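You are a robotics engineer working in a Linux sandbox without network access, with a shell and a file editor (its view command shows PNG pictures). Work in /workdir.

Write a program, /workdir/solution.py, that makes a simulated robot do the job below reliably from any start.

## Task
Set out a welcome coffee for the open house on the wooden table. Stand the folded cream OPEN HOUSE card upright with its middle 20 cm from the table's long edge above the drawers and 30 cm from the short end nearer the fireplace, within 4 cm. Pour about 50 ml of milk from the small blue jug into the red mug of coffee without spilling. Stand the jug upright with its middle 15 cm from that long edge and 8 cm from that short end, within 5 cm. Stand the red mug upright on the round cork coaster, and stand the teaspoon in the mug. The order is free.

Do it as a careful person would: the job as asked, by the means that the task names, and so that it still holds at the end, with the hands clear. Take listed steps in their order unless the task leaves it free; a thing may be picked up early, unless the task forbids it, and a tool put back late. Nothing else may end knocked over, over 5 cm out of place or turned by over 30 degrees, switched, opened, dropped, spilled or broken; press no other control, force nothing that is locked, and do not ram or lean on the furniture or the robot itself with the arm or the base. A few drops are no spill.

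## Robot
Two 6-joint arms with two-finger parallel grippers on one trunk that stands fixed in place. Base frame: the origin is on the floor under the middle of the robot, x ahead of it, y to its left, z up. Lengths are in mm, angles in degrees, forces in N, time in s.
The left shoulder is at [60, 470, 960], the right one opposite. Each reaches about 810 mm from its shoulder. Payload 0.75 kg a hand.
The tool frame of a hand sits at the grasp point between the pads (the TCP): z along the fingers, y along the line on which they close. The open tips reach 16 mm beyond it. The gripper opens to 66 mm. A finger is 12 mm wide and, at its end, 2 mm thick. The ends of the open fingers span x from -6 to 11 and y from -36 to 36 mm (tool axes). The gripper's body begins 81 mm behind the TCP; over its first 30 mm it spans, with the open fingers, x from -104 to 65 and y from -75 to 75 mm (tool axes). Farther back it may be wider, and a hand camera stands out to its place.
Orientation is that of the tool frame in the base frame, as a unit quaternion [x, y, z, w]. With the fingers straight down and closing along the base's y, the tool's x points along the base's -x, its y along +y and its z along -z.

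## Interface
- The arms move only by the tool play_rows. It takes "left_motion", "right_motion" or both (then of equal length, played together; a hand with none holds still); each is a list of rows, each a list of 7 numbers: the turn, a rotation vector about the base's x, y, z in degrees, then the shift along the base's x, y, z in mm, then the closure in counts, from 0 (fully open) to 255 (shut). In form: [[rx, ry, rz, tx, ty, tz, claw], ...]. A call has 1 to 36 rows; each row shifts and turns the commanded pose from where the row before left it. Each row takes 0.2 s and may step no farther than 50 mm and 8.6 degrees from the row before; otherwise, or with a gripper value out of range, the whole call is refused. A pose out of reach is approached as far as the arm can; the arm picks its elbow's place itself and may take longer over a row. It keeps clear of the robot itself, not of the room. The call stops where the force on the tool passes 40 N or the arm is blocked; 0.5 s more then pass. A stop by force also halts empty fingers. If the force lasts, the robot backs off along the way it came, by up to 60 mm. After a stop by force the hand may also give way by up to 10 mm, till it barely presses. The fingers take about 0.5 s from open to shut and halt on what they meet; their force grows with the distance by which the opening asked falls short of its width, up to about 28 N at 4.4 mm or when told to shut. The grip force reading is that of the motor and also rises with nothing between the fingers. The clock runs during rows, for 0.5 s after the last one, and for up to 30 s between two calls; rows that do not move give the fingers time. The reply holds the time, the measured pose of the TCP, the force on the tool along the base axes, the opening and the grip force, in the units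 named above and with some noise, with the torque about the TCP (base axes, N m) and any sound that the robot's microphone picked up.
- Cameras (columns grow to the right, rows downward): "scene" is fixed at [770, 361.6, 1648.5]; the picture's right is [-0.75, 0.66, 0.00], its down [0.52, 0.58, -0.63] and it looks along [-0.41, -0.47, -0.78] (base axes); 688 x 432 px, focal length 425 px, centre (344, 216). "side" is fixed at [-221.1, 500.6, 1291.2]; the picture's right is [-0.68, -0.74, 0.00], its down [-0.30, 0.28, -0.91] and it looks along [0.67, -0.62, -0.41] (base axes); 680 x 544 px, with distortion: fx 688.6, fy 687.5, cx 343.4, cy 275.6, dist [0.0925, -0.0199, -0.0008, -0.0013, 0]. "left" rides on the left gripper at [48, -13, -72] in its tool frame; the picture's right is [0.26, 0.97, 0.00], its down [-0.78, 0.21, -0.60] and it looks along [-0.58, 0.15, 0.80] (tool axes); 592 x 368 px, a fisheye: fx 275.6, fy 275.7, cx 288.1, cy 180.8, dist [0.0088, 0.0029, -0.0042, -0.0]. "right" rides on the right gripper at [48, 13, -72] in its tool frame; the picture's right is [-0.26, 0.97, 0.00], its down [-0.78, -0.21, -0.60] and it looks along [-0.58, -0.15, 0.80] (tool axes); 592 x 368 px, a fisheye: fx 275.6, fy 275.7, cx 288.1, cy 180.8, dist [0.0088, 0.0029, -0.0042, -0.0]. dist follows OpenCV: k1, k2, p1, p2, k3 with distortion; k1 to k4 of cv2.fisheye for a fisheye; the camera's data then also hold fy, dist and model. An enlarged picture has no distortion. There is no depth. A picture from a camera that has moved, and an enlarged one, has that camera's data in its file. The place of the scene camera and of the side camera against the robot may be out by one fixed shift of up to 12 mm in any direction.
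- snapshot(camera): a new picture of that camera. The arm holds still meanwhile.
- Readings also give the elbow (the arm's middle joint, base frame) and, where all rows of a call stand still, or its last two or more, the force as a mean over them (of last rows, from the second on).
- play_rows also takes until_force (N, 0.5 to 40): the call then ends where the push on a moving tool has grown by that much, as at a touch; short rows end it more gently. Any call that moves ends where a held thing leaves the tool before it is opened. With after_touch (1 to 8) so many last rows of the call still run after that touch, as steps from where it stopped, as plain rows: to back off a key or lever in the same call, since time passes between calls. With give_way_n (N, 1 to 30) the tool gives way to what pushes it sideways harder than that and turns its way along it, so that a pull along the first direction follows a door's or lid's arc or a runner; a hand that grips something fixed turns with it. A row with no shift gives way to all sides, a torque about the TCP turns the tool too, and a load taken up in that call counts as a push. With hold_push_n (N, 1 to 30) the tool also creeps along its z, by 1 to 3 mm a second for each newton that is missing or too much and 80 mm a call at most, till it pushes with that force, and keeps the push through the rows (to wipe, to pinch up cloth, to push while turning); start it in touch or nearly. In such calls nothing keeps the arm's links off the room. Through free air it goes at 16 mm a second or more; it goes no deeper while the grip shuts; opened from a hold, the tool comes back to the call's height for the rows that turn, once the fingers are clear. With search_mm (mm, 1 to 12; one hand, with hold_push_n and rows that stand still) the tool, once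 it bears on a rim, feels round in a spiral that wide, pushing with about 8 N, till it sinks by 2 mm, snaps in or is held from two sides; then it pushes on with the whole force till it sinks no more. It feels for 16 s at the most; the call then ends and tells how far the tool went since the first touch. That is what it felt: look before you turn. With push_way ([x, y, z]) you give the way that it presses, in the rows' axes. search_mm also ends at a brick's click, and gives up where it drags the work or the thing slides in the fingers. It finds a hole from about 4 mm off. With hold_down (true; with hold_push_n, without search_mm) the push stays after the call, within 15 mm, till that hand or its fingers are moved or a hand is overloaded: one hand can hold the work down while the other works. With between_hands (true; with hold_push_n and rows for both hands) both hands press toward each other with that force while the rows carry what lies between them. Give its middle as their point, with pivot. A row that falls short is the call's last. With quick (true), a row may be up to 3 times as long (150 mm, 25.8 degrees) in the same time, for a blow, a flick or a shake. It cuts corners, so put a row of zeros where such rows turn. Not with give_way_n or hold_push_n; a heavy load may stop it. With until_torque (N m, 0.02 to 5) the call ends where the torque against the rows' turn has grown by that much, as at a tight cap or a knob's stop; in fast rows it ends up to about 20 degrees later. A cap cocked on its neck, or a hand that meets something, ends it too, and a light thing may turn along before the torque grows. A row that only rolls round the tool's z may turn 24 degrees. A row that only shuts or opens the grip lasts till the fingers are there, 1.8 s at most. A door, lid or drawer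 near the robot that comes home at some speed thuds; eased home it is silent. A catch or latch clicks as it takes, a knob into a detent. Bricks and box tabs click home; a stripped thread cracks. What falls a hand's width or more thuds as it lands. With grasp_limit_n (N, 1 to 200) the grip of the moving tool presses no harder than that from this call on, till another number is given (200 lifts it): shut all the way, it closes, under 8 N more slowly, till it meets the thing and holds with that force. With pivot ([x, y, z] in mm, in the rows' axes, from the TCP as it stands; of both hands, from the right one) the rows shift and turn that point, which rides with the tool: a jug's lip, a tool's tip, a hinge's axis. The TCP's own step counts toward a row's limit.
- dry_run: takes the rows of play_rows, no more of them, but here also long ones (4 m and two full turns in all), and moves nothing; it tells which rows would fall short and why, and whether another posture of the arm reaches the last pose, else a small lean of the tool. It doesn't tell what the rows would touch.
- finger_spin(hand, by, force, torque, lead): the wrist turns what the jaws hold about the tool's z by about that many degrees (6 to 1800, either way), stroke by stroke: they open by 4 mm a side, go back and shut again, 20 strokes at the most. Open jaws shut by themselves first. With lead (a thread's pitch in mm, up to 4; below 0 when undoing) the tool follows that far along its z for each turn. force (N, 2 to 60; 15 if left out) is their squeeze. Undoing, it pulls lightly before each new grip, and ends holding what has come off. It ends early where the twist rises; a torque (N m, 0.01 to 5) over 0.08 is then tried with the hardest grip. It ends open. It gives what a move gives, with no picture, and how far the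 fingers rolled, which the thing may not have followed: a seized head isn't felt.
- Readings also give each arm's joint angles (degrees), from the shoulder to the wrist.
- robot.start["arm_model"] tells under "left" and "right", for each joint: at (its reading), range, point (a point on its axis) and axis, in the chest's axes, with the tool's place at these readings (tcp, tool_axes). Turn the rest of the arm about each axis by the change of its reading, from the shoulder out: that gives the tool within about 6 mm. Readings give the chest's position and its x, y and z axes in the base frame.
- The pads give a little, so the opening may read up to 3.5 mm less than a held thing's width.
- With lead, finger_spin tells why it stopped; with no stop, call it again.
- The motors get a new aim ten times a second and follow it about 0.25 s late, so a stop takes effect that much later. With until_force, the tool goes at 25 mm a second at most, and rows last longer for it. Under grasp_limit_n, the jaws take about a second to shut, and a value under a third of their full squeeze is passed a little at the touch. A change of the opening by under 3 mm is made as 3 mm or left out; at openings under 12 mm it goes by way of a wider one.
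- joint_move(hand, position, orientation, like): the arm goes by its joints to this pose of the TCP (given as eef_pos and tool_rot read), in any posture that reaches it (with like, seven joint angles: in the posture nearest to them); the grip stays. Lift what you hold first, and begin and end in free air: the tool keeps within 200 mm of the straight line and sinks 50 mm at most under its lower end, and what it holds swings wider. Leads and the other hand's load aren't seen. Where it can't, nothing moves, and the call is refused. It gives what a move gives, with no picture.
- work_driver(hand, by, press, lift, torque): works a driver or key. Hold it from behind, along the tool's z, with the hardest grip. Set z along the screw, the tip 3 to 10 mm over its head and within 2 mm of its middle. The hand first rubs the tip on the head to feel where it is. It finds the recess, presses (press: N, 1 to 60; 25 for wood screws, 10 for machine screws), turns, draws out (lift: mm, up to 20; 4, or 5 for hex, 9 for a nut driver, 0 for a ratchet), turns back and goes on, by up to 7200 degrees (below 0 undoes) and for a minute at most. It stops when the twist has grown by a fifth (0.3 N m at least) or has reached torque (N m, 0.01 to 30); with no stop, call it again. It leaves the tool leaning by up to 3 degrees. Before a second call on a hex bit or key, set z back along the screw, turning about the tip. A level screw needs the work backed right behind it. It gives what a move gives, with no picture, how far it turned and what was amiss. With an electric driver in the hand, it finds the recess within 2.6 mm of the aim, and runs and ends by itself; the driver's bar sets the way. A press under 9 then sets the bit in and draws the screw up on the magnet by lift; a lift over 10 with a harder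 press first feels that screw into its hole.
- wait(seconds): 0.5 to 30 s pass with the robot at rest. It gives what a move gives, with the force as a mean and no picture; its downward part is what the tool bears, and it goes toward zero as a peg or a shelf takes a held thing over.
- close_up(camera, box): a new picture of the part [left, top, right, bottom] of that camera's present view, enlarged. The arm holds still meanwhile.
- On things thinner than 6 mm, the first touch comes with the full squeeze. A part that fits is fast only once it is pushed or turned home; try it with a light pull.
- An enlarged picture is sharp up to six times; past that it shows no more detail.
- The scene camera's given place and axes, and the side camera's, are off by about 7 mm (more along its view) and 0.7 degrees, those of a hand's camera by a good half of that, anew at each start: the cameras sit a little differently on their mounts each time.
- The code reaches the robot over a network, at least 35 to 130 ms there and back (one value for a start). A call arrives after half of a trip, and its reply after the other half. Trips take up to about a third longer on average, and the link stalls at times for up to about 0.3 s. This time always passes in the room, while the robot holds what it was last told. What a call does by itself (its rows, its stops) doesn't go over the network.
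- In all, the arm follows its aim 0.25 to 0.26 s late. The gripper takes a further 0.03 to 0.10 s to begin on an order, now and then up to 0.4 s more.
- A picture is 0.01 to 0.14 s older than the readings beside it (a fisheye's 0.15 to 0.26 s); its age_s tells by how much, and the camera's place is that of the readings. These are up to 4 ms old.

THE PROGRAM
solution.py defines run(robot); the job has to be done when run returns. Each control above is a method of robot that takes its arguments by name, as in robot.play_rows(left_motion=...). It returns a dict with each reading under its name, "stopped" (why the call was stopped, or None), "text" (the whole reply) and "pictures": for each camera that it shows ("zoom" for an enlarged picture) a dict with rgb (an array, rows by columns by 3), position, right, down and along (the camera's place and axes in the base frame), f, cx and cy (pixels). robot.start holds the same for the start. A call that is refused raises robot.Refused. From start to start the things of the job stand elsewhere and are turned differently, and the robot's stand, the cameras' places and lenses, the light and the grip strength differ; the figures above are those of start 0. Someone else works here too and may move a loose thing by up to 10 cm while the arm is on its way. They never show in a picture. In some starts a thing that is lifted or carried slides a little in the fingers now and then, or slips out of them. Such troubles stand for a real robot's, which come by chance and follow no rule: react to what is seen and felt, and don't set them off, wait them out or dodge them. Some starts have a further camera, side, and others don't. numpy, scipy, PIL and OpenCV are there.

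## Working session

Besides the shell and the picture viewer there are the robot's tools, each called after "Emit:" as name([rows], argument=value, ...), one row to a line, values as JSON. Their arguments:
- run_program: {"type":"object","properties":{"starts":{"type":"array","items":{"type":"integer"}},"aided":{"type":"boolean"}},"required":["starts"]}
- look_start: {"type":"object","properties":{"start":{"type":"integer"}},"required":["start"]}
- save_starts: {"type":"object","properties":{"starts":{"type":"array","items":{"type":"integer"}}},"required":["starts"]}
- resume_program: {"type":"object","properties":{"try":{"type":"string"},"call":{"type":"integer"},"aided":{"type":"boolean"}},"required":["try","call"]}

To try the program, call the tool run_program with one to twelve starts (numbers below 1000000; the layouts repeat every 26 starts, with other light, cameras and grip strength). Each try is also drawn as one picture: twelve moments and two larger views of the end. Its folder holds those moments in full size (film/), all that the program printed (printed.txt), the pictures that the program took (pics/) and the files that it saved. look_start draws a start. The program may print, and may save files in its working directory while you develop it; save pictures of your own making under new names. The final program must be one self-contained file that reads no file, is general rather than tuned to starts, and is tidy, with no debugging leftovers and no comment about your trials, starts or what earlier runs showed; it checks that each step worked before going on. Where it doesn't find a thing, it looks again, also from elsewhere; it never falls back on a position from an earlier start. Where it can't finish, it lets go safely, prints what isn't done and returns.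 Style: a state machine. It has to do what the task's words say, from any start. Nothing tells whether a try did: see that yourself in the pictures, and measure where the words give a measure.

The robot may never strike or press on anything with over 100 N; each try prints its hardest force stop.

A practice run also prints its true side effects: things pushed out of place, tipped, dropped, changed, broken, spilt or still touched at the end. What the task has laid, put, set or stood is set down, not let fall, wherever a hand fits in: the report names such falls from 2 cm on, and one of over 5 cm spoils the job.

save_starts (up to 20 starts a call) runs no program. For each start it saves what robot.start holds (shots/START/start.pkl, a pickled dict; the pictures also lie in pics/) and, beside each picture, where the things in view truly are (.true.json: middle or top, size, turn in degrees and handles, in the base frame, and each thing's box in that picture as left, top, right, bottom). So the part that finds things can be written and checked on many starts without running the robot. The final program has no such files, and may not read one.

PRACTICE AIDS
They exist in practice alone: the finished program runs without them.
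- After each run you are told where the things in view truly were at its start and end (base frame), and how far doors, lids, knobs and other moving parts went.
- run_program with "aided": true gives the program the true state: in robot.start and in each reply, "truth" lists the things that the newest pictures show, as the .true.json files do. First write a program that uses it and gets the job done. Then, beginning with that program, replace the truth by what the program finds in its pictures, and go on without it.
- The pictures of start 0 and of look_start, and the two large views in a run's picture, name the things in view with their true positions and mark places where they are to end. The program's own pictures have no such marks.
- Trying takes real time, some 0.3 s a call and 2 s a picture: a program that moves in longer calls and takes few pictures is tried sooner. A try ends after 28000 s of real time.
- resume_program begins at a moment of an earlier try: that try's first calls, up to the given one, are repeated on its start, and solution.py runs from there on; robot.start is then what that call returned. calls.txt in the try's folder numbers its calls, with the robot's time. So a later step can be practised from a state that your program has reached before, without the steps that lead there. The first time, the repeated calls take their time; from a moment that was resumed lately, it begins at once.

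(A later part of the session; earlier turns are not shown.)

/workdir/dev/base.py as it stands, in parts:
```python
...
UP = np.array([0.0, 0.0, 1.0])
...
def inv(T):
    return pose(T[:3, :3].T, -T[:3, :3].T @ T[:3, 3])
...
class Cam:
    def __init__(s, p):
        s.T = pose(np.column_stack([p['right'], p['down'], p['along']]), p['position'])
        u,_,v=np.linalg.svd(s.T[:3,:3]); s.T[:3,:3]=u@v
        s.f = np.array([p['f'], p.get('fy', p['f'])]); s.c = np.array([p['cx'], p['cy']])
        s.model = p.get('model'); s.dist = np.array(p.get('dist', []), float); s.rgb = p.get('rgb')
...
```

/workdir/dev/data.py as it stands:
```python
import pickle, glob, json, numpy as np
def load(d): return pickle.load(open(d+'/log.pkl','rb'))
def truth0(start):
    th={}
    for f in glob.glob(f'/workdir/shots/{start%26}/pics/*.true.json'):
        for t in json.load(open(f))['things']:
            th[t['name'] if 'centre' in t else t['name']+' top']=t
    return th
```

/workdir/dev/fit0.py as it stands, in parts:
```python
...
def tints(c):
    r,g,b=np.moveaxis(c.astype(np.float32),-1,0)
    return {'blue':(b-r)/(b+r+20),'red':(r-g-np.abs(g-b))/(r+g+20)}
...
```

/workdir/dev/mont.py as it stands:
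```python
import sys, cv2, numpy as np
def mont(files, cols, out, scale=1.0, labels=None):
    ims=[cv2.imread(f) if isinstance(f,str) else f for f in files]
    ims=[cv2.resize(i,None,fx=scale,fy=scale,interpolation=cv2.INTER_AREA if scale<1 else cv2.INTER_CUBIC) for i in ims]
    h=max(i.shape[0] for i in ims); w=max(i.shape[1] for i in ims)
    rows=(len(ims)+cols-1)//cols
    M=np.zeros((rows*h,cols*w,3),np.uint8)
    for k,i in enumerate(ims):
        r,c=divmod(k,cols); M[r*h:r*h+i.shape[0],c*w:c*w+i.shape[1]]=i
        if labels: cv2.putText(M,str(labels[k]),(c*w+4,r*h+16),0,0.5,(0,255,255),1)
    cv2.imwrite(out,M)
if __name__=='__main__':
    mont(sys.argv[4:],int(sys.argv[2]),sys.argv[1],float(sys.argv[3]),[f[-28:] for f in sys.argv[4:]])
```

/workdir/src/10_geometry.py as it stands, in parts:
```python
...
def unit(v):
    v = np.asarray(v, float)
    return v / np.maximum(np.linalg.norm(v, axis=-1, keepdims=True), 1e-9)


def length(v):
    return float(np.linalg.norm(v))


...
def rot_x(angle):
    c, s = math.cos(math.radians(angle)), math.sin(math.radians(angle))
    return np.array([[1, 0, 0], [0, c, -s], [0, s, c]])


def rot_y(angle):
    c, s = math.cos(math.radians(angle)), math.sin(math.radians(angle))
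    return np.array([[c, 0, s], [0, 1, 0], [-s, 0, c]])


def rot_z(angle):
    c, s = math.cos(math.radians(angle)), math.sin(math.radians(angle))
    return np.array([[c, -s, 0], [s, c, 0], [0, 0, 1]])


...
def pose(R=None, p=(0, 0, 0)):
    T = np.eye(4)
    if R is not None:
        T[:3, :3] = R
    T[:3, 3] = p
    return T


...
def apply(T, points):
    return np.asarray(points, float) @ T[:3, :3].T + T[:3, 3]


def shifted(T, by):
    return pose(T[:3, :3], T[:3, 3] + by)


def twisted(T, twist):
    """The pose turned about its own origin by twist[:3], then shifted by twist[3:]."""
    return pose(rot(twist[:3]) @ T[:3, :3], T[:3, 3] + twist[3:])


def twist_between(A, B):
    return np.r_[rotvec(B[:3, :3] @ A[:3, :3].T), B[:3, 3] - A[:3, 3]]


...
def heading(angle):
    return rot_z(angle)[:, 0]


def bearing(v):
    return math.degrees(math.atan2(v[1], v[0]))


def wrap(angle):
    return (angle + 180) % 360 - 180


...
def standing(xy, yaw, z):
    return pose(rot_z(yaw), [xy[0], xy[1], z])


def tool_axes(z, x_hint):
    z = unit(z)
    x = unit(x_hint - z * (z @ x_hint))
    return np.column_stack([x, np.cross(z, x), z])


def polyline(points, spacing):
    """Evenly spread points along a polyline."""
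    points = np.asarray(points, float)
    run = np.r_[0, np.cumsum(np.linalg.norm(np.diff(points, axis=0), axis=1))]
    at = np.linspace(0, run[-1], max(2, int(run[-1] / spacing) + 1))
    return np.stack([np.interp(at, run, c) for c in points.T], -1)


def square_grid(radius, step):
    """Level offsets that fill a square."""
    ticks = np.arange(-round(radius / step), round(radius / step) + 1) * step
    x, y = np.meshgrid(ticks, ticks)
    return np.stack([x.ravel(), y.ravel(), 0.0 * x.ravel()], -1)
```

View /workdir/dev/m1.png

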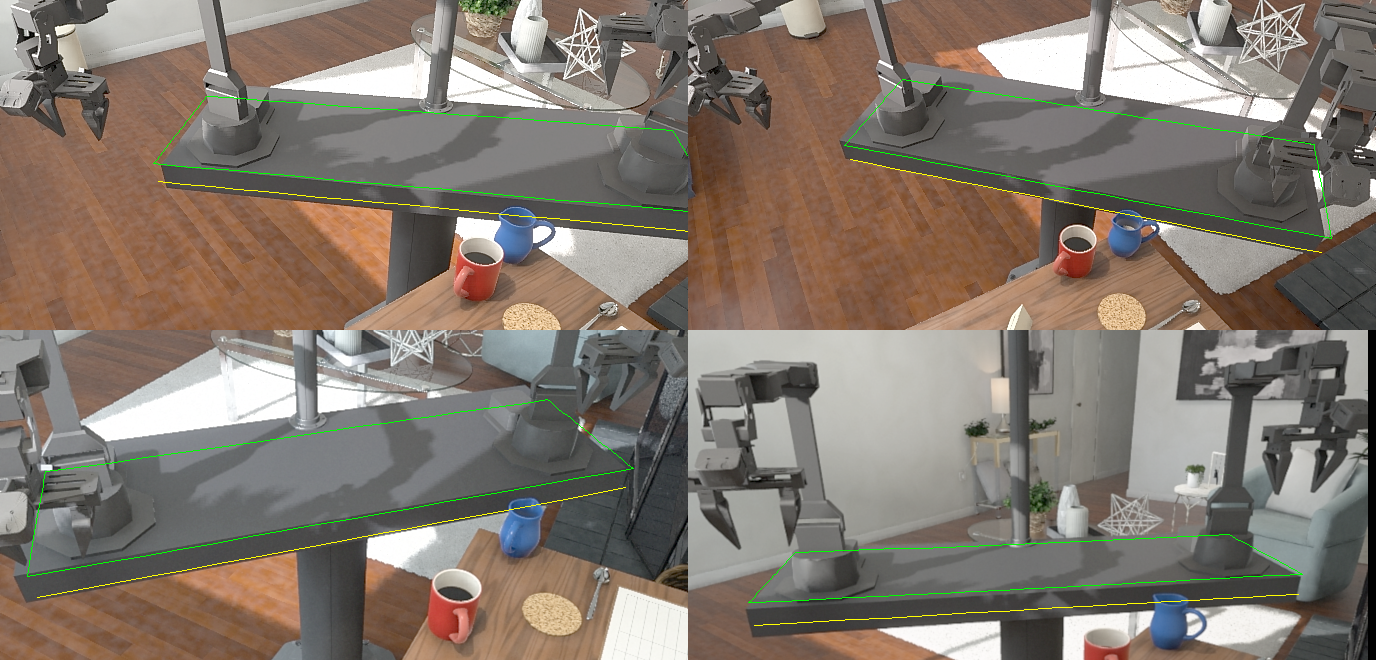

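```bash
cd /workdir; cat > src/20_shapes.py <<'E'
# ----------------------------------------------------------------------------
# Colours and shapes of the things. A shape has its origin on the table.
# ----------------------------------------------------------------------------

TABLE_Z = 760.0


def tint(rgb, kind):
    """How much colours look like a material, from 0 to 1."""
    r, g, b = rgb[..., 0] + 10, rgb[..., 1] + 10, rgb[..., 2] + 10
    if kind == "blue":
        like = ((b - r) / (b + r) + 0.12) / 0.55
    elif kind == "red":
        like = ((r - g - np.abs(g - b)) / (r + g) - 0.07) / 0.3
    elif kind == "white":
        like = np.log(np.minimum(np.minimum(r, g), b) / 65) / 1.2
    elif kind == "dark":
        like = np.log(135 / np.maximum(np.maximum(r, g), b)) / 0.8
    else:
        warm, yellow = np.log(r / g), np.log(g / b)
        lit = np.clip((g - 35) / 45, 0, 1)
        if kind == "cork":
            like = np.clip((yellow - warm + 0.04) / 0.17, 0, 1) * np.clip((yellow - 0.1) / 0.15, 0, 1) * lit
        elif kind == "cream":
            off = 1.5 * np.maximum(warm - 0.09, 0) + 2 * np.maximum(-warm - 0.04, 0)
            like = (np.minimum(yellow - warm, 0.12) - off + 0.2) / 0.3 * lit
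        else:
            like = (0.5 - warm - yellow) / 0.4
    return np.clip(like, 0, 1)


class Skin:
    """A smooth surface, given as a grid of points that closes round its second axis."""

    def __init__(self, grid, kind):
        self.kind = kind
        self.points = grid
        self.normals = unit(np.cross(np.roll(grid, -1, 1) - np.roll(grid, 1, 1), np.gradient(grid, axis=0)))

    def outline(self, eye):
        p, n = self.points, self.normals
        facing = (n * (p - eye)).sum(-1)
        found = []
        for a, b in (((p, n, facing), [np.roll(x, -1, 1) for x in (p, n, facing)]),
                     ([x[:-1] for x in (p, n, facing)], [x[1:] for x in (p, n, facing)])):
            at = a[2] * b[2] < 0
            w = (a[2][at] / (a[2][at] - b[2][at]))[:, None]
            found.append([a[k][at] * (1 - w) + b[k][at] * w for k in (0, 1)])
        return np.vstack([f[0] for f in found]), unit(np.vstack([f[1] for f in found]))


class Edge:
    """The border of a flat patch of colour that is seen from the side `face`, or from both."""

    def __init__(self, corners, kind, face=None, spacing=4.0):
        self.kind, self.face = kind, face
        loop = np.vstack([corners, corners[:1]]).astype(float)
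        line = polyline(loop, spacing)
        self.points = (line[1:] + line[:-1]) / 2
        self.along = unit(np.diff(line, axis=0))
        self.normal = unit(np.cross(loop[:-1], loop[1:]).sum(0))

    def outline(self, eye):
        view = eye - self.points
        side = np.sign(view @ self.normal)
        keep = np.ones(len(view), bool) if self.face is None else view @ self.face > 0
        return self.points[keep], unit(np.cross(self.along, view) * side[:, None])[keep]


def circle(radius, z, count=72):
    a = np.linspace(0, 2 * np.pi, count, endpoint=False)
    return np.stack([radius * np.cos(a), radius * np.sin(a), z + 0 * a], -1)


def lathe(profile, bulge=None):
    profile = np.asarray(profile, float)
    rings = np.vstack([polyline(profile[k:k + 2], 3.0)[:-1] for k in range(len(profile) - 1)] + [profile[-1:]])
    a = np.linspace(-np.pi, np.pi, 72, endpoint=False)[None]
    z = rings[:, :1] + 0 * a
    r = rings[:, 1:] + (bulge(z, a) if bulge else 0)
    return np.stack([r * np.cos(a), r * np.sin(a), z], -1)


def level_gap(across, up):
    """Signed distance from a body, given how far outside it a point is sideways and in height."""
    return np.hypot(np.maximum(across, 0), np.maximum(up, 0)) + np.minimum(np.maximum(across, up), 0)


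class Vessel:
    """A round body with a ring handle toward its x axis."""

    turns = 360

    def __init__(self, kind, profile, handle, thick, wide, bulge=None, rim=None):
        self.kind, self.profile = kind, np.array(profile, float)
        self.height, self.radius = self.profile.max(0)
        self.middle = np.array([0, 0, self.height / 2])
        curve = CubicSpline(np.linspace(0, 1, len(handle)), handle)
        t, a = np.linspace(0, 1, 27), np.linspace(0, 2 * np.pi, 16, endpoint=False)[None]
        x, z = curve(t).T[:, :, None]
        dx, dz = unit(curve(t, 1)).T[:, :, None]
        tube = np.stack([x + thick * dz * np.cos(a), wide * np.sin(a) + 0 * x, z - thick * dx * np.cos(a)], -1)
        self.handle, self.tube = np.hstack([x, 0 * x, z])[::2], (thick + wide) / 2
        self.body = [Skin(lathe(profile, bulge), kind)]
        if rim:
            self.body.append(Edge(circle(rim, self.height), "white", UP, 3.0))
        self.parts = self.body + [Skin(tube, kind)]
        self.cloud = np.vstack([self.body[0].points[1::4, ::6].reshape(-1, 3), self.body[0].points[-2, ::6],
                                tube[::3, ::4].reshape(-1, 3)])

    def bulk(self, p):
        across = np.hypot(p[..., 0], p[..., 1]) - np.interp(p[..., 2], *self.profile[1:-1].T)
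        return level_gap(across, np.maximum(-p[..., 2], p[..., 2] - self.height))

    def gap(self, p):
        to_handle = np.sqrt(((p[..., None, :] - self.handle) ** 2).sum(-1).min(-1))
        return np.minimum(self.bulk(p), to_handle - self.tube)


class Disc:
    """The coaster."""

    kind, turns, radius, height = "cork", 0, 50.0, 6.0
    middle = np.array([0, 0, 6.0])

    def __init__(self):
        self.parts = self.body = [Skin(lathe([(0, 48), (0.5, 50), (5.3, 50), (6, 49)]), "cork")]

    def gap(self, p):
        return level_gap(np.hypot(p[..., 0], p[..., 1]) - self.radius, p[..., 2] - self.height)

    bulk = gap


class Tent:
    """The folded card, with its ridge along x."""

    kind, turns, radius, height = "cream", 180, 35.0, 55.0
    middle = np.array([0, 0, 28.0])
    half_length, half_base = 45.0, 23.0

    def __init__(self):
        x, h = self.half_length, self.height
        sides = [np.array([[-x, y, 0], [x, y, 0], [x, 0, h], [-x, 0, h]]) for y in (self.half_base, -self.half_base)]
        self.parts = self.body = [Edge(s, "cream", np.array([0, h * np.sign(s[0, 1]), self.half_base])) for s in sides]
        self.cloud = np.vstack([part.points[::3] for part in self.parts] + sides)

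    def gap(self, p):
        slope = math.atan2(self.half_base, self.height)
        across = np.abs(p[..., 1]) * math.cos(slope) + (p[..., 2] - self.height) * math.sin(slope)
        up = np.maximum(p[..., 2] - self.height, -p[..., 2])
        return level_gap(np.maximum(across, up), np.abs(p[..., 0]) - self.half_length)

    bulk = gap


class Spoon:
    """The teaspoon, with its origin under the bowl and its handle toward x."""

    kind, turns, radius, height = "steel", 360, 14.0, 14.0
    middle = np.array([0, 0, 10.0])
    # Along the spoon: x, half width, height of the edge.
    stations = np.array(SPOON_STATIONS)

    def __init__(self):
        self.parts = self.body = [Edge(np.vstack([self.stations * [1, -1, 1], self.stations[::-1]]), "steel", UP)]
        self.cloud = self.parts[0].points[::2]

    def spine(self, x):
        return np.array([x, 0, np.interp(x, self.stations[:, 0], self.stations[:, 2])])

    def gap(self, p):
        x, half, top = self.stations.T
        across = np.abs(p[..., 1]) - np.interp(p[..., 0], x, half)
        along = np.maximum(x[0] - p[..., 0], p[..., 0] - x[-1])
        return level_gap(np.maximum(across, along), p[..., 2] - np.interp(p[..., 0], x, top))

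    def bulk(self, p):
        return np.full(p.shape[:-1], 99.0)


def spout(z, angle):
    return JSP[0] * np.clip((z - JSP[1]) / (100 - JSP[1]), 0, 1) * np.exp(-((np.pi - np.abs(angle)) / JSP[2]) ** 2)


JUG = Vessel("blue", JUG_PROFILE, JUG_HANDLE, *JUG_TUBE, bulge=spout)
MUG = Vessel("red", MUG_PROFILE, MUG_HANDLE, *MUG_TUBE, rim=MUG_RIM)
SHAPES = {"jug": JUG, "mug": MUG, "coaster": Disc(), "card": Tent(), "spoon": Spoon()}


E
cat > src/15_dims.py <<'E'
SPOON_STATIONS = [(-22, 1, 13), (-19, 7, 13), (-12, 12, 13), (-2, 14.5, 12.5), (8, 13, 12), (16, 8.5, 12), (22, 3, 12),
                  (35, 2.3, 12), (60, 3.5, 9), (85, 5, 6), (110, 5.5, 3), (116, 4.5, 2.5), (118, 2, 2.5)]
JSP = [8.0, 82.0, 0.36]
JUG_PROFILE = [(0, 23), (0.3, 25.5), (1.5, 26.5), (10, 29), (20, 33.3), (30, 36.6), (38, 37.4), (46, 36.3), (56, 34.1), (66, 31.7),
               (76, 29.6), (84, 29.2), (92, 30.1), (98.5, 31), (99.7, 30.3), (100, 29)]
JUG_HANDLE = [(33, 29.8), (50.5, 32.6), (62, 42), (69.4, 56), (68.8, 74.7), (53.1, 86.6), (30, 83)]
JUG_TUBE = [4.1, 6.2]
MUG_PROFILE = [(0, 32), (0.5, 35), (2, 37), (5, 37.7), (20, 38.1), (50, 38.6), (93, 39.1), (94.6, 38.4), (95, 37)]
MUG_HANDLE = [(37, 22), (55, 25.6), (66, 38), (71.5, 52), (68.4, 67.2), (57, 78.8), (38, 76)]
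MUG_TUBE = [4.5, 7.2]
MUG_RIM = 37.5
E
cat > src/30_vision.py <<'E'
# ----------------------------------------------------------------------------
# Vision: outlines of the shapes are laid over the pictures and fitted to edges.
# ----------------------------------------------------------------------------

class Placed:
    """A pose that is being estimated, with what was believed of it beforehand."""

    def __init__(self, T, spread):
        self.believe(T, spread)

    def believe(self, T, spread):
        """spread: six standard deviations (turn, shift), or their covariance."""
        spread = np.asarray(spread, float)
        self.T, self.prior = T.copy(), T.copy()
        self.weight = np.linalg.inv(spread if spread.ndim == 2 else np.diag(spread ** 2))

    @property
    def at(self):
        return self.T[:3, 3]


FIXED = [1e-3] * 6
ON_TABLE = [0.05, 0.05, 20, 20, 20, 0.1]


class Thing(Placed):
    def __init__(self, shape, T, spread=ON_TABLE):
        super().__init__(T, spread)
        self.shape = shape

    @property
    def yaw(self):
        return bearing(self.T[:3, 0])

    def gap(self, points):
        return self.shape.gap(apply(inv(self.T), points))

    def outline(self, eye, parts=None, others=()):
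        """Points and outward normals of the visible outline, by kind of colour."""
        local = apply(inv(self.T), eye)
        found = {}
        for part in parts or self.shape.parts:
            p, n = part.outline(local)
            depth = np.arange(-90, 91, 6.0) if isinstance(part, Skin) else np.arange(6, 91, 6.0)
            ray = (p + 1.5 * n)[:, None] + unit(local - p)[:, None] * depth[:, None]
            keep = self.shape.bulk(ray).min(1) > (0 if isinstance(part, Skin) else -2)
            p, n = apply(self.T, p[keep]), n[keep] @ self.T[:3, :3].T
            for other in others:
                ray = p[:, None] + unit(eye - p)[:, None] * np.arange(4, 300, 8.0)[:, None]
                keep = other.shape.bulk(apply(inv(other.T), ray)).min(1, initial=99) > 0.5
                p, n = p[keep], n[keep]
            old = found.get(part.kind, (np.zeros((0, 3)),) * 2)
            found[part.kind] = np.vstack([old[0], p]), np.vstack([old[1], n])
        return found


def camera_pose(data):
    u, _, v = np.linalg.svd(np.column_stack([data["right"], data["down"], data["along"]]))
    return pose(u @ v, data["position"])


class Picture:
    """A picture, its lens and the estimated place of its camera."""

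    def __init__(self, data, camera):
        self.camera = camera
        self.rgb = cv2.GaussianBlur(np.asarray(data["rgb"], np.float32), (0, 0), 0.6)
        self.focal = np.array([data["f"], data.get("fy", data["f"])], float)
        self.centre = np.array([data["cx"], data["cy"]], float)
        self.model, self.dist = data.get("model"), data.get("dist")
        self.free = np.zeros(self.rgb.shape[:2], np.float32)
        self.free[3:-3, 3:-3] = 1
        if self.model == "fisheye":
            v, u = np.indices(self.free.shape)
            self.free[np.hypot(u - self.centre[0], v - self.centre[1]) > 1.08 * self.focal[0]] = 0
        self.tints = {}

    def project(self, points):
        q = (np.asarray(points, float) - self.camera.at) @ self.camera.T[:3, :3]
        if self.model == "fisheye":
            r = np.maximum(np.hypot(q[..., 0], q[..., 1]), 1e-9)
            angle = np.arctan2(r, q[..., 2])
            bent = angle * np.polyval([*self.dist[::-1], 1], np.minimum(angle, 1.3) ** 2)
            xy = q[..., :2] * (bent / r)[..., None]
        else:
            xy = np.clip(q[..., :2] / np.maximum(q[..., 2:], 1e-3), -20, 20)
            if self.model:
                k1, k2, p1, p2, k3 = self.dist
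                x, y = xy[..., 0], xy[..., 1]
                r2 = np.minimum(x * x + y * y, 1.0)
                gain = np.polyval([k3, k2, k1, 1], r2)
                xy = np.stack([x * gain + 2 * p1 * x * y + p2 * (r2 + 2 * x * x),
                               y * gain + 2 * p2 * x * y + p1 * (r2 + 2 * y * y)], -1)
        return xy * self.focal + self.centre

    def pixel_size(self, points):
        return np.linalg.norm(np.asarray(points) - self.camera.at, axis=-1) / self.focal[0]

    def hide(self, clouds):
        """Leave out what lies behind these convex bodies."""
        for cloud in clouds:
            ahead = cloud[(cloud - self.camera.at) @ self.camera.T[:3, 2] > 10]
            if len(ahead) > 2:
                hull = cv2.convexHull(np.round(self.project(ahead)).astype(np.int32))
                cv2.fillConvexPoly(self.free, hull, 0)
                cv2.polylines(self.free, [hull], True, 0, 5)

    def read(self, layer, pixels):
        """Values of a layer of the picture at an array of pixels."""
        flat = pixels.reshape(-1, 2).astype(np.float32)
        padded = np.zeros((len(flat) // 1024 + 1, 1024, 2), np.float32)
        padded.reshape(-1, 2)[:len(flat)] = flat
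        values = cv2.remap(layer, padded, None, cv2.INTER_LINEAR)
        return values.reshape(-1, *layer.shape[2:])[:len(flat)].reshape(pixels.shape[:-1] + layer.shape[2:])

    def likeness(self, kind, points):
        """The tint at points of the room, and whether they are in view."""
        if kind not in self.tints:
            self.tints[kind] = cv2.GaussianBlur(tint(self.rgb, kind), (0, 0), 0.7)
        pixels = self.project(points)
        return self.read(self.tints[kind], pixels), self.read(self.free, pixels) > 0.99

    def edges(self, kind, points, normals, reach):
        """How far along its normal, within reach (mm), each outline point meets the edge of its colour."""
        size = self.pixel_size(points)
        step = np.maximum(size / 2, reach / 24)[:, None]
        ticks = np.arange(-32, 33)
        pixels = self.project(points[:, None] + normals[:, None] * (step * ticks)[..., None])
        rgb, free = self.read(self.rgb, pixels), self.read(self.free, pixels) > 0.99
        like = tint(rgb, kind)
        offsets = step * ticks[4:-4]
        limit = np.maximum(reach, 2 * size)[:, None]
        drop = (like[:, :-8] - like[:, 8:]) * (free[:, :-8] & free[:, 8:] & (np.abs(offsets) <= limit))
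        rows = np.arange(len(points))
        best = np.argmax(drop * (1 - 0.4 * (offsets / limit) ** 2), axis=1)
        contrast = np.linalg.norm(rgb[:, 2:-6] - rgb[:, 6:-2], axis=-1)
        contrast = np.roll(contrast, 0, 1) * (np.abs(np.arange(57) - best[:, None]) <= 4)
        peak = np.maximum(contrast - 0.65 * contrast.max(1, keepdims=True), 0) + 1e-9
        return (peak * offsets).sum(1) / peak.sum(1), drop[rows, best] > 0.22, free[:, 28] & free[:, 36]


def thinned(points, normals, count):
    keep = np.linspace(0, len(points) - 1, min(count, len(points))).astype(int)
    return points[keep], normals[keep]


def agreement(picture, thing, shifts, parts=None, slack=2.2):
    """How well the outline parts the thing's colour from the ground, for each of many shifts."""
    total, count = np.zeros(len(shifts)), 0
    for kind, (p, n) in thing.outline(picture.camera.at, parts).items():
        share = len(p)
        if share:
            p, n = thinned(p, n, 70)
            n = n * np.maximum(slack, 1.3 * picture.pixel_size(p))[:, None]
            inside, seen_in = picture.likeness(kind, shifts[:, None] + (p - n))
            outside, seen_out = picture.likeness(kind, shifts[:, None] + (p + n))
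            total += share * ((inside - outside) * (seen_in & seen_out)).mean(1)
            count += share
    return total / max(count, 1)


def sweep(pictures, thing, radius, step=4.0, turn=180):
    """Slide and turn a thing to where its outline agrees best with the pictures."""
    shape, start = thing.shape, thing.T.copy()
    shifts = square_grid(radius, step)
    if isinstance(shape, (Vessel, Disc)):
        scores = sum(agreement(p, thing, shifts, shape.body, 0.7 * step) for p in pictures)
        start = shifted(start, shifts[scores.argmax()])
        shifts = square_grid(2, 2)
    span = min(turn, shape.turns / 2)
    best = -np.inf
    for angle in np.arange(-span, span + 1, 3 if isinstance(shape, Spoon) else 6):
        trial = Thing(shape, twisted(start, np.array([0, 0, angle, 0, 0, 0])))
        scores = sum(agreement(p, trial, shifts) for p in pictures) / len(pictures)
        if scores.max() > best:
            best, thing.T = scores.max(), shifted(trial.T, shifts[scores.argmax()])
    return best


def search(pictures, shape, around, radius, tries=4):
    """The likeliest places of a shape on the table as (score, thing), best first."""
    step = 4.0
    spots = square_grid(radius, step) + [around[0], around[1], TABLE_Z]
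    side = int(round(math.sqrt(len(spots))))
    blobs = np.zeros((side, side), np.float32)
    for picture in pictures:
        like, seen = picture.likeness(shape.kind, spots + shape.middle)
        like = (like * seen).reshape(side, side)
        sigma = 0.55 * shape.radius / step
        blobs += cv2.GaussianBlur(like, (0, 0), sigma) - cv2.GaussianBlur(like, (0, 0), 2.2 * sigma)
    peaks = np.flatnonzero((blobs == cv2.dilate(blobs, np.ones((9, 9)))) & (blobs > 0.03))
    found = []
    for k in peaks[np.argsort(-blobs.ravel()[peaks])][:tries]:
        thing = Thing(shape, pose(None, spots[k]))
        reach = {Vessel: 44, Disc: 20, Tent: 20, Spoon: 8}[type(shape)]
        score = sweep(pictures, thing, reach)
        thing.believe(thing.T, ON_TABLE)
        found.append((score, thing))
    return sorted(found, key=lambda f: -f[0])


def adjust(pictures, things, reaches=(7, 5, 3.5, 2.5, 1.8, 1.5), others=()):
    """Fit the cameras and things together. Returns, by picture and thing, the shares of the outline
    that met an edge and that were in view."""
    blocks = list({id(b): b for b in [p.camera for p in pictures] + list(things)}.values())
    place = {id(b): slice(6 * k, 6 * k + 6) for k, b in enumerate(blocks)}
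    shares = np.zeros((len(pictures), len(things), 2))
    for reach in reaches:
        rows, wants, sigmas, weights = [], [], [], []
        for (i, picture), (j, thing) in itertools.product(enumerate(pictures), enumerate(things)):
            blockers = [t for t in (*things, *others) if t is not thing and t.shape.height > 30]
            whole = sum(len(p) for p, _ in thing.outline(picture.camera.at).values())
            shares[i, j] = 0
            for kind, (p, n) in thing.outline(picture.camera.at, others=blockers).items():
                if not len(p):
                    continue
                offset, met, seen = picture.edges(kind, p, n, reach)
                sigma = np.hypot(0.5 * picture.pixel_size(p), 0.35)
                shares[i, j] += np.array([(met & (np.abs(offset) < 2.5 * sigma)).sum(), seen.sum()]) / whole
                p, n = p[met], n[met]
                row = np.zeros((len(p), 6 * len(blocks)))
                for block, sign in ((thing, 1), (picture.camera, -1)):
                    row[:, place[id(block)]] = sign * np.hstack([np.radians(np.cross(p - block.at, n)), n])
                rows.append(row)
                wants.append(offset[met])
                sigmas.append(sigma[met])
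                weights.append(np.full(len(p), min(1.0, 50 / whole)))
        if not rows:
            break
        A, want, sigma, weight = np.vstack(rows), *map(np.concatenate, (wants, sigmas, weights))
        H, g = np.zeros((A.shape[1],) * 2), np.zeros(A.shape[1])
        for block in blocks:
            at = place[id(block)]
            H[at, at], g[at] = block.weight, block.weight @ twist_between(block.T, block.prior)
        x = np.zeros(A.shape[1])
        for scale in (0.8 * reach, 0.5 * reach, 0.3 * reach, 0.25 * reach):
            w = weight / sigma ** 2 / (1 + ((A @ x - want) / np.maximum(scale, 1.3 * sigma)) ** 2) ** 2
            x = np.linalg.solve(H + A.T @ (A * w[:, None]), g + A.T @ (w * want))
        for block in blocks:
            block.T = twisted(block.T, x[place[id(block)]])
    return shares


E
sed -i 's/contrast = np.roll(contrast, 0, 1) \* (np.abs/contrast *= (np.abs/' src/30_vision.py
cat > dev/lib.py <<'E'
import glob, os, sys, pickle, json, time
_src=''.join(open(f).read() for f in sorted(glob.glob('/workdir/src/[0-8]*.py')))
open('/workdir/dev/_cat.py','w').write(_src) if not os.path.exists('/workdir/dev/_cat.py') or open('/workdir/dev/_cat.py').read()!=_src else None
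from _cat import *
from data import *
from mont import mont
np.set_printoptions(precision=1,suppress=True,linewidth=200)
NAMES={'jug':'milk jug','mug':'mug','card':'open house sign','coaster':'coaster','spoon':'teaspoon'}
def true_pose(n,t):
    c=np.array(t['centre']); y=t['yaw']
    if n=='mug': c=c-18.6*heading(y)
    if n=='jug': c=c-18.9*heading(y)
    if n=='spoon': c=c+48*heading(y); y+=180
    return standing(c,y,t['foot_top_z'][0])
def true_things(start):
    th=truth0(start); return {n:Thing(SHAPES[n],true_pose(n,th[m])) for n,m in NAMES.items()}
def draw(pic,things,scale=1,crop=None,mask=True):
    im=np.clip(pic.rgb[:,:,::-1],0,255).astype(np.uint8).copy()
    if mask: im[pic.free<0.5]=im[pic.free<0.5]*0.8+[40,0,40]
    im=cv2.resize(im,None,fx=scale,fy=scale,interpolation=cv2.INTER_CUBIC)
    for t in things:
        for k,(p,n) in t.outline(pic.camera.at).items():
            if not len(p): continue
            for u in (pic.project(p)+.5)*scale-.5:
                x,y=np.round(u).astype(int)
                if 0<=x<im.shape[1] and 0<=y<im.shape[0]: im[y:y+1+(scale>1),x:x+1+(scale>1)]=(0,255,0)
    return im
E
cat > dev/t2.py <<'E'
from lib import *
bad=0
for i in range(int(sys.argv[1]),40,2):
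    s=pickle.load(open(f'/workdir/shots/{i}/start.pkl','rb')); tt=true_things(i); t0=time.time()
    d=s['pictures']['scene']; pic=Picture(d,Placed(camera_pose(d),FIXED)); out=''
    for n in SHAPES:
        f=search([pic],SHAPES[n],(450,0),500,tries=3 if n in('jug','mug','coaster') else 6)
        if not f: out+=f' {n} NONE'; continue
        e=twist_between(tt[n].T,f[0][1].T); ye=wrap(e[2]*360/max(SHAPES[n].turns,1))*SHAPES[n].turns/360
        out+=f' |{n} {f[0][0]:.2f}/{f[1][0] if len(f)>1 else 0:.2f} {np.hypot(e[3],e[4]):3.0f} {ye:4.0f}'
    print(i,out,f'{time.time()-t0:.1f}s')
E
cd dev; export OMP_NUM_THREADS=1; python3 t2.py 0 > o0.txt & python3 t2.py 1 > o1.txt; wait; cat o0.txt o1.txt | sort -n
```

```text
0  |jug 0.48/0.48   7    3 |mug 0.31/0.04   5    3 |coaster 0.69/0.12   6   -0 |card 0.63/0.27   6    3 |spoon 0.64/0.28   9    0 1.4s
1  |jug 0.41/0.41   5    1 |mug 0.37/0.03   8    1 |coaster 0.73/0.13   7   -0 |card 0.64/0.22   9    2 |spoon 0.56/0.31   2    0 1.3s
2  |jug 0.56/0.31  14   -3 |mug 0.29/0.05  12    2 |coaster 0.61/0.20  13   -0 |card 0.40/0.24  13    8 |spoon 0.78/0.31  12    0 1.3s
3  |jug 0.56/0.17  19    3 |mug 0.38/0.38  21    0 |coaster 0.42/0.15  27   -0 |card 0.71/0.22  23    4 |spoon 0.58/0.44  27    0 1.3s
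4  |jug 0.52/0.50  11    1 |mug 0.29/0.10  10   -1 |coaster 0.60/0.16   9   -0 |card 0.49/0.31  12   -2 |spoon 0.76/0.24  17    0 1.2s
5  |jug 0.44/0.15   9    3 |mug 0.39/0.04   6    0 |coaster 0.64/0.03   7   -0 |card 0.37/0.18   3    1 |spoon 0.69/0.39   4    0 1.2s
6  |jug 0.34/0.34  15   -5 |mug 0.35/0.17  12   -5 |coaster 0.58/0.11  13   -0 |card 0.44/0.25   8    0 |spoon 0.68/0.47  15    0 1.2s
7  |jug 0.50/0.43  10   -3 |mug 0.31/0.09   8    0 |coaster 0.63/0.11   8    0 |card 0.38/0.21   5    3 |spoon 0.75/0.29  10    0 1.5s
8  |jug 0.47/0.19   3   -3 |mug 0.36/0.04   5    0 |coaster 0.69/0.19   1   -0 |card 0.79/0.24   4    0 |spoon 0.78/0.31   5    0 1.2s
9  |jug 0.46/0.46  15    1 |mug 0.28/0.16  12    2 |coaster 0.71/0.06  12   -0 |card 0.37/0.24  10   -2 |spoon 0.43/0.31 465   93 1.1s
10  |jug 0.42/0.42  16    0 |mug 0.33/0.04  17   -5 |coaster 0.73/0.12  13   -0 |card 0.68/0.23  14   -2 |spoon 0.59/0.31  17    0 1.2s
11  |jug 0.37/0.22  15   -2 |mug 0.32/0.09  10   -1 |coaster 0.65/0.10  14    0 |card 0.69/0.32  10   -3 |spoon 0.55/0.31  10    0 1.2s
12  |jug 0.47/0.47  10    3 |mug 0.29/0.11   8   -2 |coaster 0.62/0.08   9   -0 |card 0.61/0.20   8    1 |spoon 0.70/0.47  10    0 2.3s
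13  |jug 0.36/0.20  14   -3 |mug 0.32/0.04  13 -149 |coaster 0.65/0.12  12   -0 |card 0.47/0.24  12    1 |spoon 0.71/0.45  11    0 1.1s
14  |jug 0.51/0.22  19   -2 |mug 0.35/0.07  14    5 |coaster 0.67/0.13  19   -0 |card 0.76/0.19  15    1 |spoon 0.69/0.30  16    0 1.8s
15  |jug 0.35/0.14  13   -9 |mug 0.42/0.10  13  -74 |coaster 0.60/0.21  12   -0 |card 0.48/0.27   9    5 |spoon 0.69/0.34  13    0 1.6s
16  |jug 0.47/0.34  10   -1 |mug 0.30/0.04   7   -1 |coaster 0.64/0.13   5   -0 |card 0.48/0.25   5    9 |spoon 0.71/0.31  13    0 1.7s
17  |jug 0.45/0.45   6   -3 |mug 0.28/0.09   1    0 |coaster 0.63/0.16   7   -0 |card 0.46/0.21   3    1 |spoon 0.75/0.29   4    0 1.6s
18  |jug 0.51/0.31  20   -1 |mug 0.24/0.06  19   40 |coaster 0.59/0.08  21   -0 |card 0.44/0.25  18    0 |spoon 0.67/0.32  18    0 1.7s
19  |jug 0.16/0.15 633 -133 |mug 0.45/0.07  22 -101 |coaster 0.61/0.11  23   -0 |card 0.60/0.27  20   -1 |spoon 0.65/0.42  31    0 1.2s
20  |jug 0.39/0.26  13  106 |mug 0.29/0.11  12   -1 |coaster 0.61/0.12  11   -0 |card 0.41/0.27  11   -2 |spoon 0.76/0.29  10    0 1.7s
21  |jug 0.49/0.49  12    1 |mug 0.31/0.15  14   -1 |coaster 0.65/0.08  13   -0 |card 0.70/0.22  14    1 |spoon 0.69/0.51  15    0 1.9s
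22  |jug 0.55/0.14   9   -1 |mug 0.36/0.15   8    1 |coaster 0.62/0.13   8   -0 |card 0.61/0.29   5    1 |spoon 0.63/0.46   7    0 1.7s
23  |jug 0.53/0.35  21    3 |mug 0.31/0.15  19  -17 |coaster 0.56/0.10  20   -0 |card 0.44/0.29  18    0 |spoon 0.74/0.29  22    0 1.2s
24  |jug 0.56/0.56  16    3 |mug 0.38/0.02  15    3 |coaster 0.78/0.05  13   -0 |card 0.32/0.21  17   -9 |spoon 0.37/0.28  17    0 1.7s
25  |jug 0.55/0.39   9    3 |mug 0.37/0.07   8   15 |coaster 0.64/0.11  12   -0 |card 0.33/0.25  15  -11 |spoon 0.50/0.45   9    0 1.3s
26  |jug 0.40/0.14  15 -111 |mug 0.51/0.51  18 -171 |coaster 0.64/0.05  16   -0 |card 0.41/0.37  19   -3 |spoon 0.73/0.32  27    0 1.7s
27  |jug 0.40/0.29   3 -167 |mug 0.45/0.04  10 -101 |coaster 0.72/0.10   5   -0 |card 0.44/0.30   9    2 |spoon 0.75/0.36  11    0 1.2s
28  |jug 0.56/0.46  15    3 |mug 0.34/0.08  13    2 |coaster 0.67/0.07  17   -0 |card 0.78/0.26  14    2 |spoon 0.77/0.35  13    0 1.4s
29  |jug 0.56/0.55   6    3 |mug 0.21/0.14   4    0 |coaster 0.62/0.13   4   -0 |card 0.37/0.28  18   28 |spoon 0.56/0.49   9    0 1.3s
30  |jug 0.35/0.33  14 -137 |mug 0.37/0.16   9   -1 |coaster 0.54/0.19  15   -0 |card 0.69/0.25  10    4 |spoon 0.62/0.44   9    0 1.2s
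31  |jug 0.42/0.42   8   -3 |mug 0.29/0.24   9    0 |coaster 0.67/0.20   6   -0 |card 0.69/0.25   9    1 |spoon 0.52/0.37 452   90 1.2s
32  |jug 0.49/0.33  18   -5 |mug 0.35/0.08  21   19 |coaster 0.57/0.12  18   -0 |card 0.78/0.31  17    0 |spoon 0.75/0.32  25    0 1.2s
33  |jug 0.41/0.41  16   -3 |mug 0.30/0.09  15    0 |coaster 0.61/0.14  13    0 |card 0.49/0.25  16    3 |spoon 0.28/0.28 275  -87 1.2s
34  |jug 0.47/0.28   5   -3 |mug 0.38/0.04   5    0 |coaster 0.69/0.09   9   -0 |card 0.61/0.21   8    0 |spoon 0.73/0.29  10    0 1.2s
35  |jug 0.36/0.20  19    1 |mug 0.35/0.06  15  116 |coaster 0.57/0.14  22   -0 |card 0.45/0.26  14   -2 |spoon 0.40/0.30  12    0 1.7s
36  |jug 0.44/0.19  32 -150 |mug 0.36/0.05  30    1 |coaster 0.62/0.11  28   -0 |card 0.64/0.23  25    4 |spoon 0.70/0.31  35    3 1.8s
37  |jug 0.40/0.40  10   -2 |mug 0.40/0.04   9   -1 |coaster 0.64/0.07   6    0 |card 0.42/0.17   7    3 |spoon 0.66/0.39  10    0 1.2s
38  |jug 0.52/0.22  12   -3 |mug 0.35/0.06  14    4 |coaster 0.69/0.16  14   -0 |card 0.63/0.18  13    1 |spoon 0.70/0.24  17    0 1.3s
39  |jug 0.33/0.26  10   -3 |mug 0.36/0.05   6   19 |coaster 0.61/0.09  11   -0 |card 0.44/0.28   8    1 |spoon 0.77/0.29   7    0 1.2s
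```

```bash
cd /workdir; cat > src/40_arm.py <<'E'
# ----------------------------------------------------------------------------
# The arm: kinematics and body.
# ----------------------------------------------------------------------------

FULL_OPENING = 66.0
FLANGE = np.array([[0, 0, 1], [0, 1, 0], [-1, 0, 0.0]])


def box_points(x, y, z, spacing=16.0):
    ticks = [np.linspace(a, b, int((b - a) / spacing) + 2) for a, b in (x, y, z)]
    grid = np.stack(np.meshgrid(*ticks, indexing="ij"), -1)
    on_face = np.ones(grid.shape[:3], bool)
    on_face[1:-1, 1:-1, 1:-1] = False
    return grid[on_face]


# A finger, from its tip back: z, least and greatest x, least and greatest distance from its pad.
FINGER = np.array(FINGER_SECTIONS)
PALM = [box_points((-28, 32), (-75, 75), (-111, -81)), box_points((36, 65), (-25, 25), (-92, -66)),
        box_points((-104, -30), (-25, 25), (-140, -85)), box_points((-35, 30), (-30, 30), (-235, -111), 25)]


def finger_corners(side, opening, sections=FINGER):
    return np.array([[[x0, y0, z], [x1, y0, z], [x1, y1, z], [x0, y1, z]]
                     for z, x0, x1, y0, y1 in sections]) * [1, side, 1] + [0, side * opening / 2, 0]


def finger_points(opening):
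    rails = [finger_corners(side, opening)[:, k] for side in (1, -1) for k in range(4)]
    return np.vstack([polyline(rail, 7.0) for rail in rails])


class FingerTips:
    """The ends of the two fingers, as the hand's own camera sees them."""

    kind, height = "dark", 0

    def __init__(self, opening):
        self.parts = [Wedge(finger_corners(side, opening, FINGER[:2]).reshape(-1, 3)) for side in (1, -1)]

    def bulk(self, p):
        return np.full(p.shape[:-1], 99.0)


class Wedge:
    """A convex body between four front and four back corners; its back has no outline."""

    kind = "dark"

    def __init__(self, corners):
        self.corners = corners

    def outline(self, eye):
        view = self.corners - eye
        flat = view @ tool_axes(view.mean(0), np.array([1.0, 0, 0]))
        hull = cv2.convexHull((flat[:, :2] / flat[:, 2:]).astype(np.float32), returnPoints=False).ravel()
        points, normals = [], []
        for a, b in zip(hull, np.roll(hull, -1)):
            if min(a, b) < 4:
                line = polyline(self.corners[[a, b]], 1.0)
                line = (line[1:] + line[:-1]) / 2
                n = unit(np.cross(view[a], view[b]))
                points.append(line)
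                normals.append(np.tile(-np.sign(n @ view.mean(0)) * n, (len(line), 1)))
        return np.vstack(points), np.vstack(normals)


class Kinematics:
    """A six-joint arm with a spherical wrist, measured from the robot's own model of itself."""

    JOINTS = [0, 1, 3, 4, 5, 6]

    def __init__(self, model, chest):
        at, axis, point = (np.array(model[k])[self.JOINTS] for k in ("at", "axis", "point"))
        self.low, self.high = np.array(model["range"])[self.JOINTS].T
        self.shoulder = np.round(chest) + point[1]
        self.upper, self.fore = length(point[2] - point[1]), length(point[4] - point[2])
        self.hand = length(model["tcp"] - point[4])
        self.crook = math.degrees(math.acos((point[2] - point[1])[2] / self.upper)) - at[1]
        if (point[2] - point[1])[:2] @ (point[4] - point[1])[:2] < 0:
            self.crook = -self.crook - 2 * at[1]
        mirror = np.sign(axis[0, 2])
        self.signs = np.array([mirror, 1, 1, mirror, 1, mirror])

    def chain(self, q):
        """The tool's pose, and a point on and the axis of each joint."""
        a = q * self.signs
        waist = rot_z(a[0])
        elbow = self.shoulder + waist @ rot_y(a[1] + self.crook)[:, 2] * self.upper
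        fore = waist @ rot_y(a[1] + a[2] - 90)
        wrist = elbow + fore[:, 0] * self.fore
        bent = fore @ rot_x(a[3]) @ rot_y(a[4])
        tool = pose(bent @ rot_x(a[5]) @ FLANGE, wrist + bent[:, 0] * self.hand)
        points = np.array([self.shoulder, self.shoulder, elbow, wrist, wrist, wrist])
        axes = np.array([UP, waist[:, 1], waist[:, 1], fore[:, 0], bent[:, 1], bent[:, 0]]) * self.signs[:, None]
        return tool, points, axes

    def tool(self, q):
        return self.chain(q)[0]

    def jacobian(self, q, point):
        """The twist about a point of the hand for one degree of each joint."""
        _, points, axes = self.chain(q)
        return np.vstack([axes.T, np.radians(np.cross(axes, point - points)).T])

    def solve(self, T, like=None, margin=4.0):
        """The joint angles for a tool pose that are nearest to `like`; None if it is out of reach."""
        R = T[:3, :3] @ FLANGE.T
        wrist = T[:3, 3] - self.hand * R[:, 0] - self.shoulder
        cosine = (wrist @ wrist - self.upper ** 2 - self.fore ** 2) / (2 * self.upper * self.fore)
        if abs(cosine) > math.cos(math.radians(3 * margin)):
            return None
        bend = math.acos(cosine)
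        raised = math.atan2(math.hypot(wrist[0], wrist[1]), wrist[2]) \
            - math.atan2(self.fore * math.sin(bend), self.upper + self.fore * cosine)
        arm = [bearing(wrist), math.degrees(raised) - self.crook, math.degrees(bend) + self.crook]
        M = (rot_z(arm[0]) @ rot_y(arm[1] + arm[2] - 90)).T @ R
        options = []
        for s in (1, -1):
            hand = [math.atan2(s * M[1, 0], -s * M[2, 0]), s * math.acos(min(1, max(-1, M[0, 0]))),
                    math.atan2(s * M[0, 1], s * M[0, 2])]
            options.append(np.r_[arm, np.degrees(hand)] * self.signs)
        q = options[0] if like is None else min(options, key=lambda o: np.abs(wrap(o - like)).sum())
        return q if (q > self.low + margin).all() and (q < self.high - margin).all() else None

    def bodies(self, q, opening):
        """The arm as convex clouds of points: the fingers first."""
        T, points, _ = self.chain(q)
        parts = [finger_corners(side, opening).reshape(-1, 3) for side in (1, -1)] + PALM
        cube = box_points(*[(-30, 30)] * 3, 99)
        links = [np.vstack([points[a] + cube, points[b] + cube]) for a, b in ((2, 3), (1, 2))]
        return [apply(T, part) for part in parts] + links


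E
cat >> src/15_dims.py <<'E'
FINGER_SECTIONS = [(16, 0, 5, 0, 2), (-14, -9, 15, 0, 9), (-50, -22, 27, 0, 22), (-81, -15, 20, 3, 25)]
E
cat > dev/fing.py <<'E'
from lib import *
import _cat
from scipy.optimize import least_squares
V=[]
for i in range(40):
    s=pickle.load(open(f'/workdir/shots/{i}/start.pkl','rb'))
    for h,sy in(('left',-1),('right',1)):
        d=s['pictures'][h]; C=camera_pose(d); T=pose(Rotation.from_quat(s[h+'_tool_rot']).as_matrix(),s[h+'_eef_pos']) if 0 else None
        from scipy.spatial.transform import Rotation
        T=pose(Rotation.from_quat(s[h+'_tool_rot']).as_matrix(),s[h+'_eef_pos']); X=inv(T)@C
        V.append([h,Picture(d,Placed(X,FIXED)),s[h+'_width'],X])
for h in('left','right'):
    Xs=[v[3] for v in V if v[0]==h]; tw=np.array([twist_between(Xs[0],X) for X in Xs]); M=twisted(Xs[0],tw.mean(0))
    print(h,np.round(M,4).tolist(),np.round(tw.std(0),2).tolist())
    for v in V:
        if v[0]==h: v[3]=M; v[1].camera.believe(M,FIXED)
ims=[]
for v in V[4:12]:
    t=Thing(FingerTips(v[2]),pose(),[.3,.3,.3,2.5,2.5,2.5]); im=draw(v[1],[t],2)[150:480,250:950]
    ims.append((255*(im/255.)**.6).astype(np.uint8))
mont(ims,4,'m1.png',0.7)
E
cd dev; python3 fing.py
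```

```text
left [[0.2561, -0.7757, -0.5767, 48.2183], [0.9666, 0.2056, 0.1528, -12.8311], [0.0, -0.5966, 0.8025, -72.5982], [0.0, 0.0, 0.0, 1.0]] [0.08, 0.06, 0.06, 0.34, 0.32, 0.42]
right [[-0.2561, -0.7755, -0.5771, 48.217], [0.9666, -0.2055, -0.1529, 12.8596], [-0.0, -0.597, 0.8022, -71.9734], [0.0, 0.0, 0.0, 1.0]] [0.07, 0.07, 0.06, 0.73, 0.67, 0.14]
```

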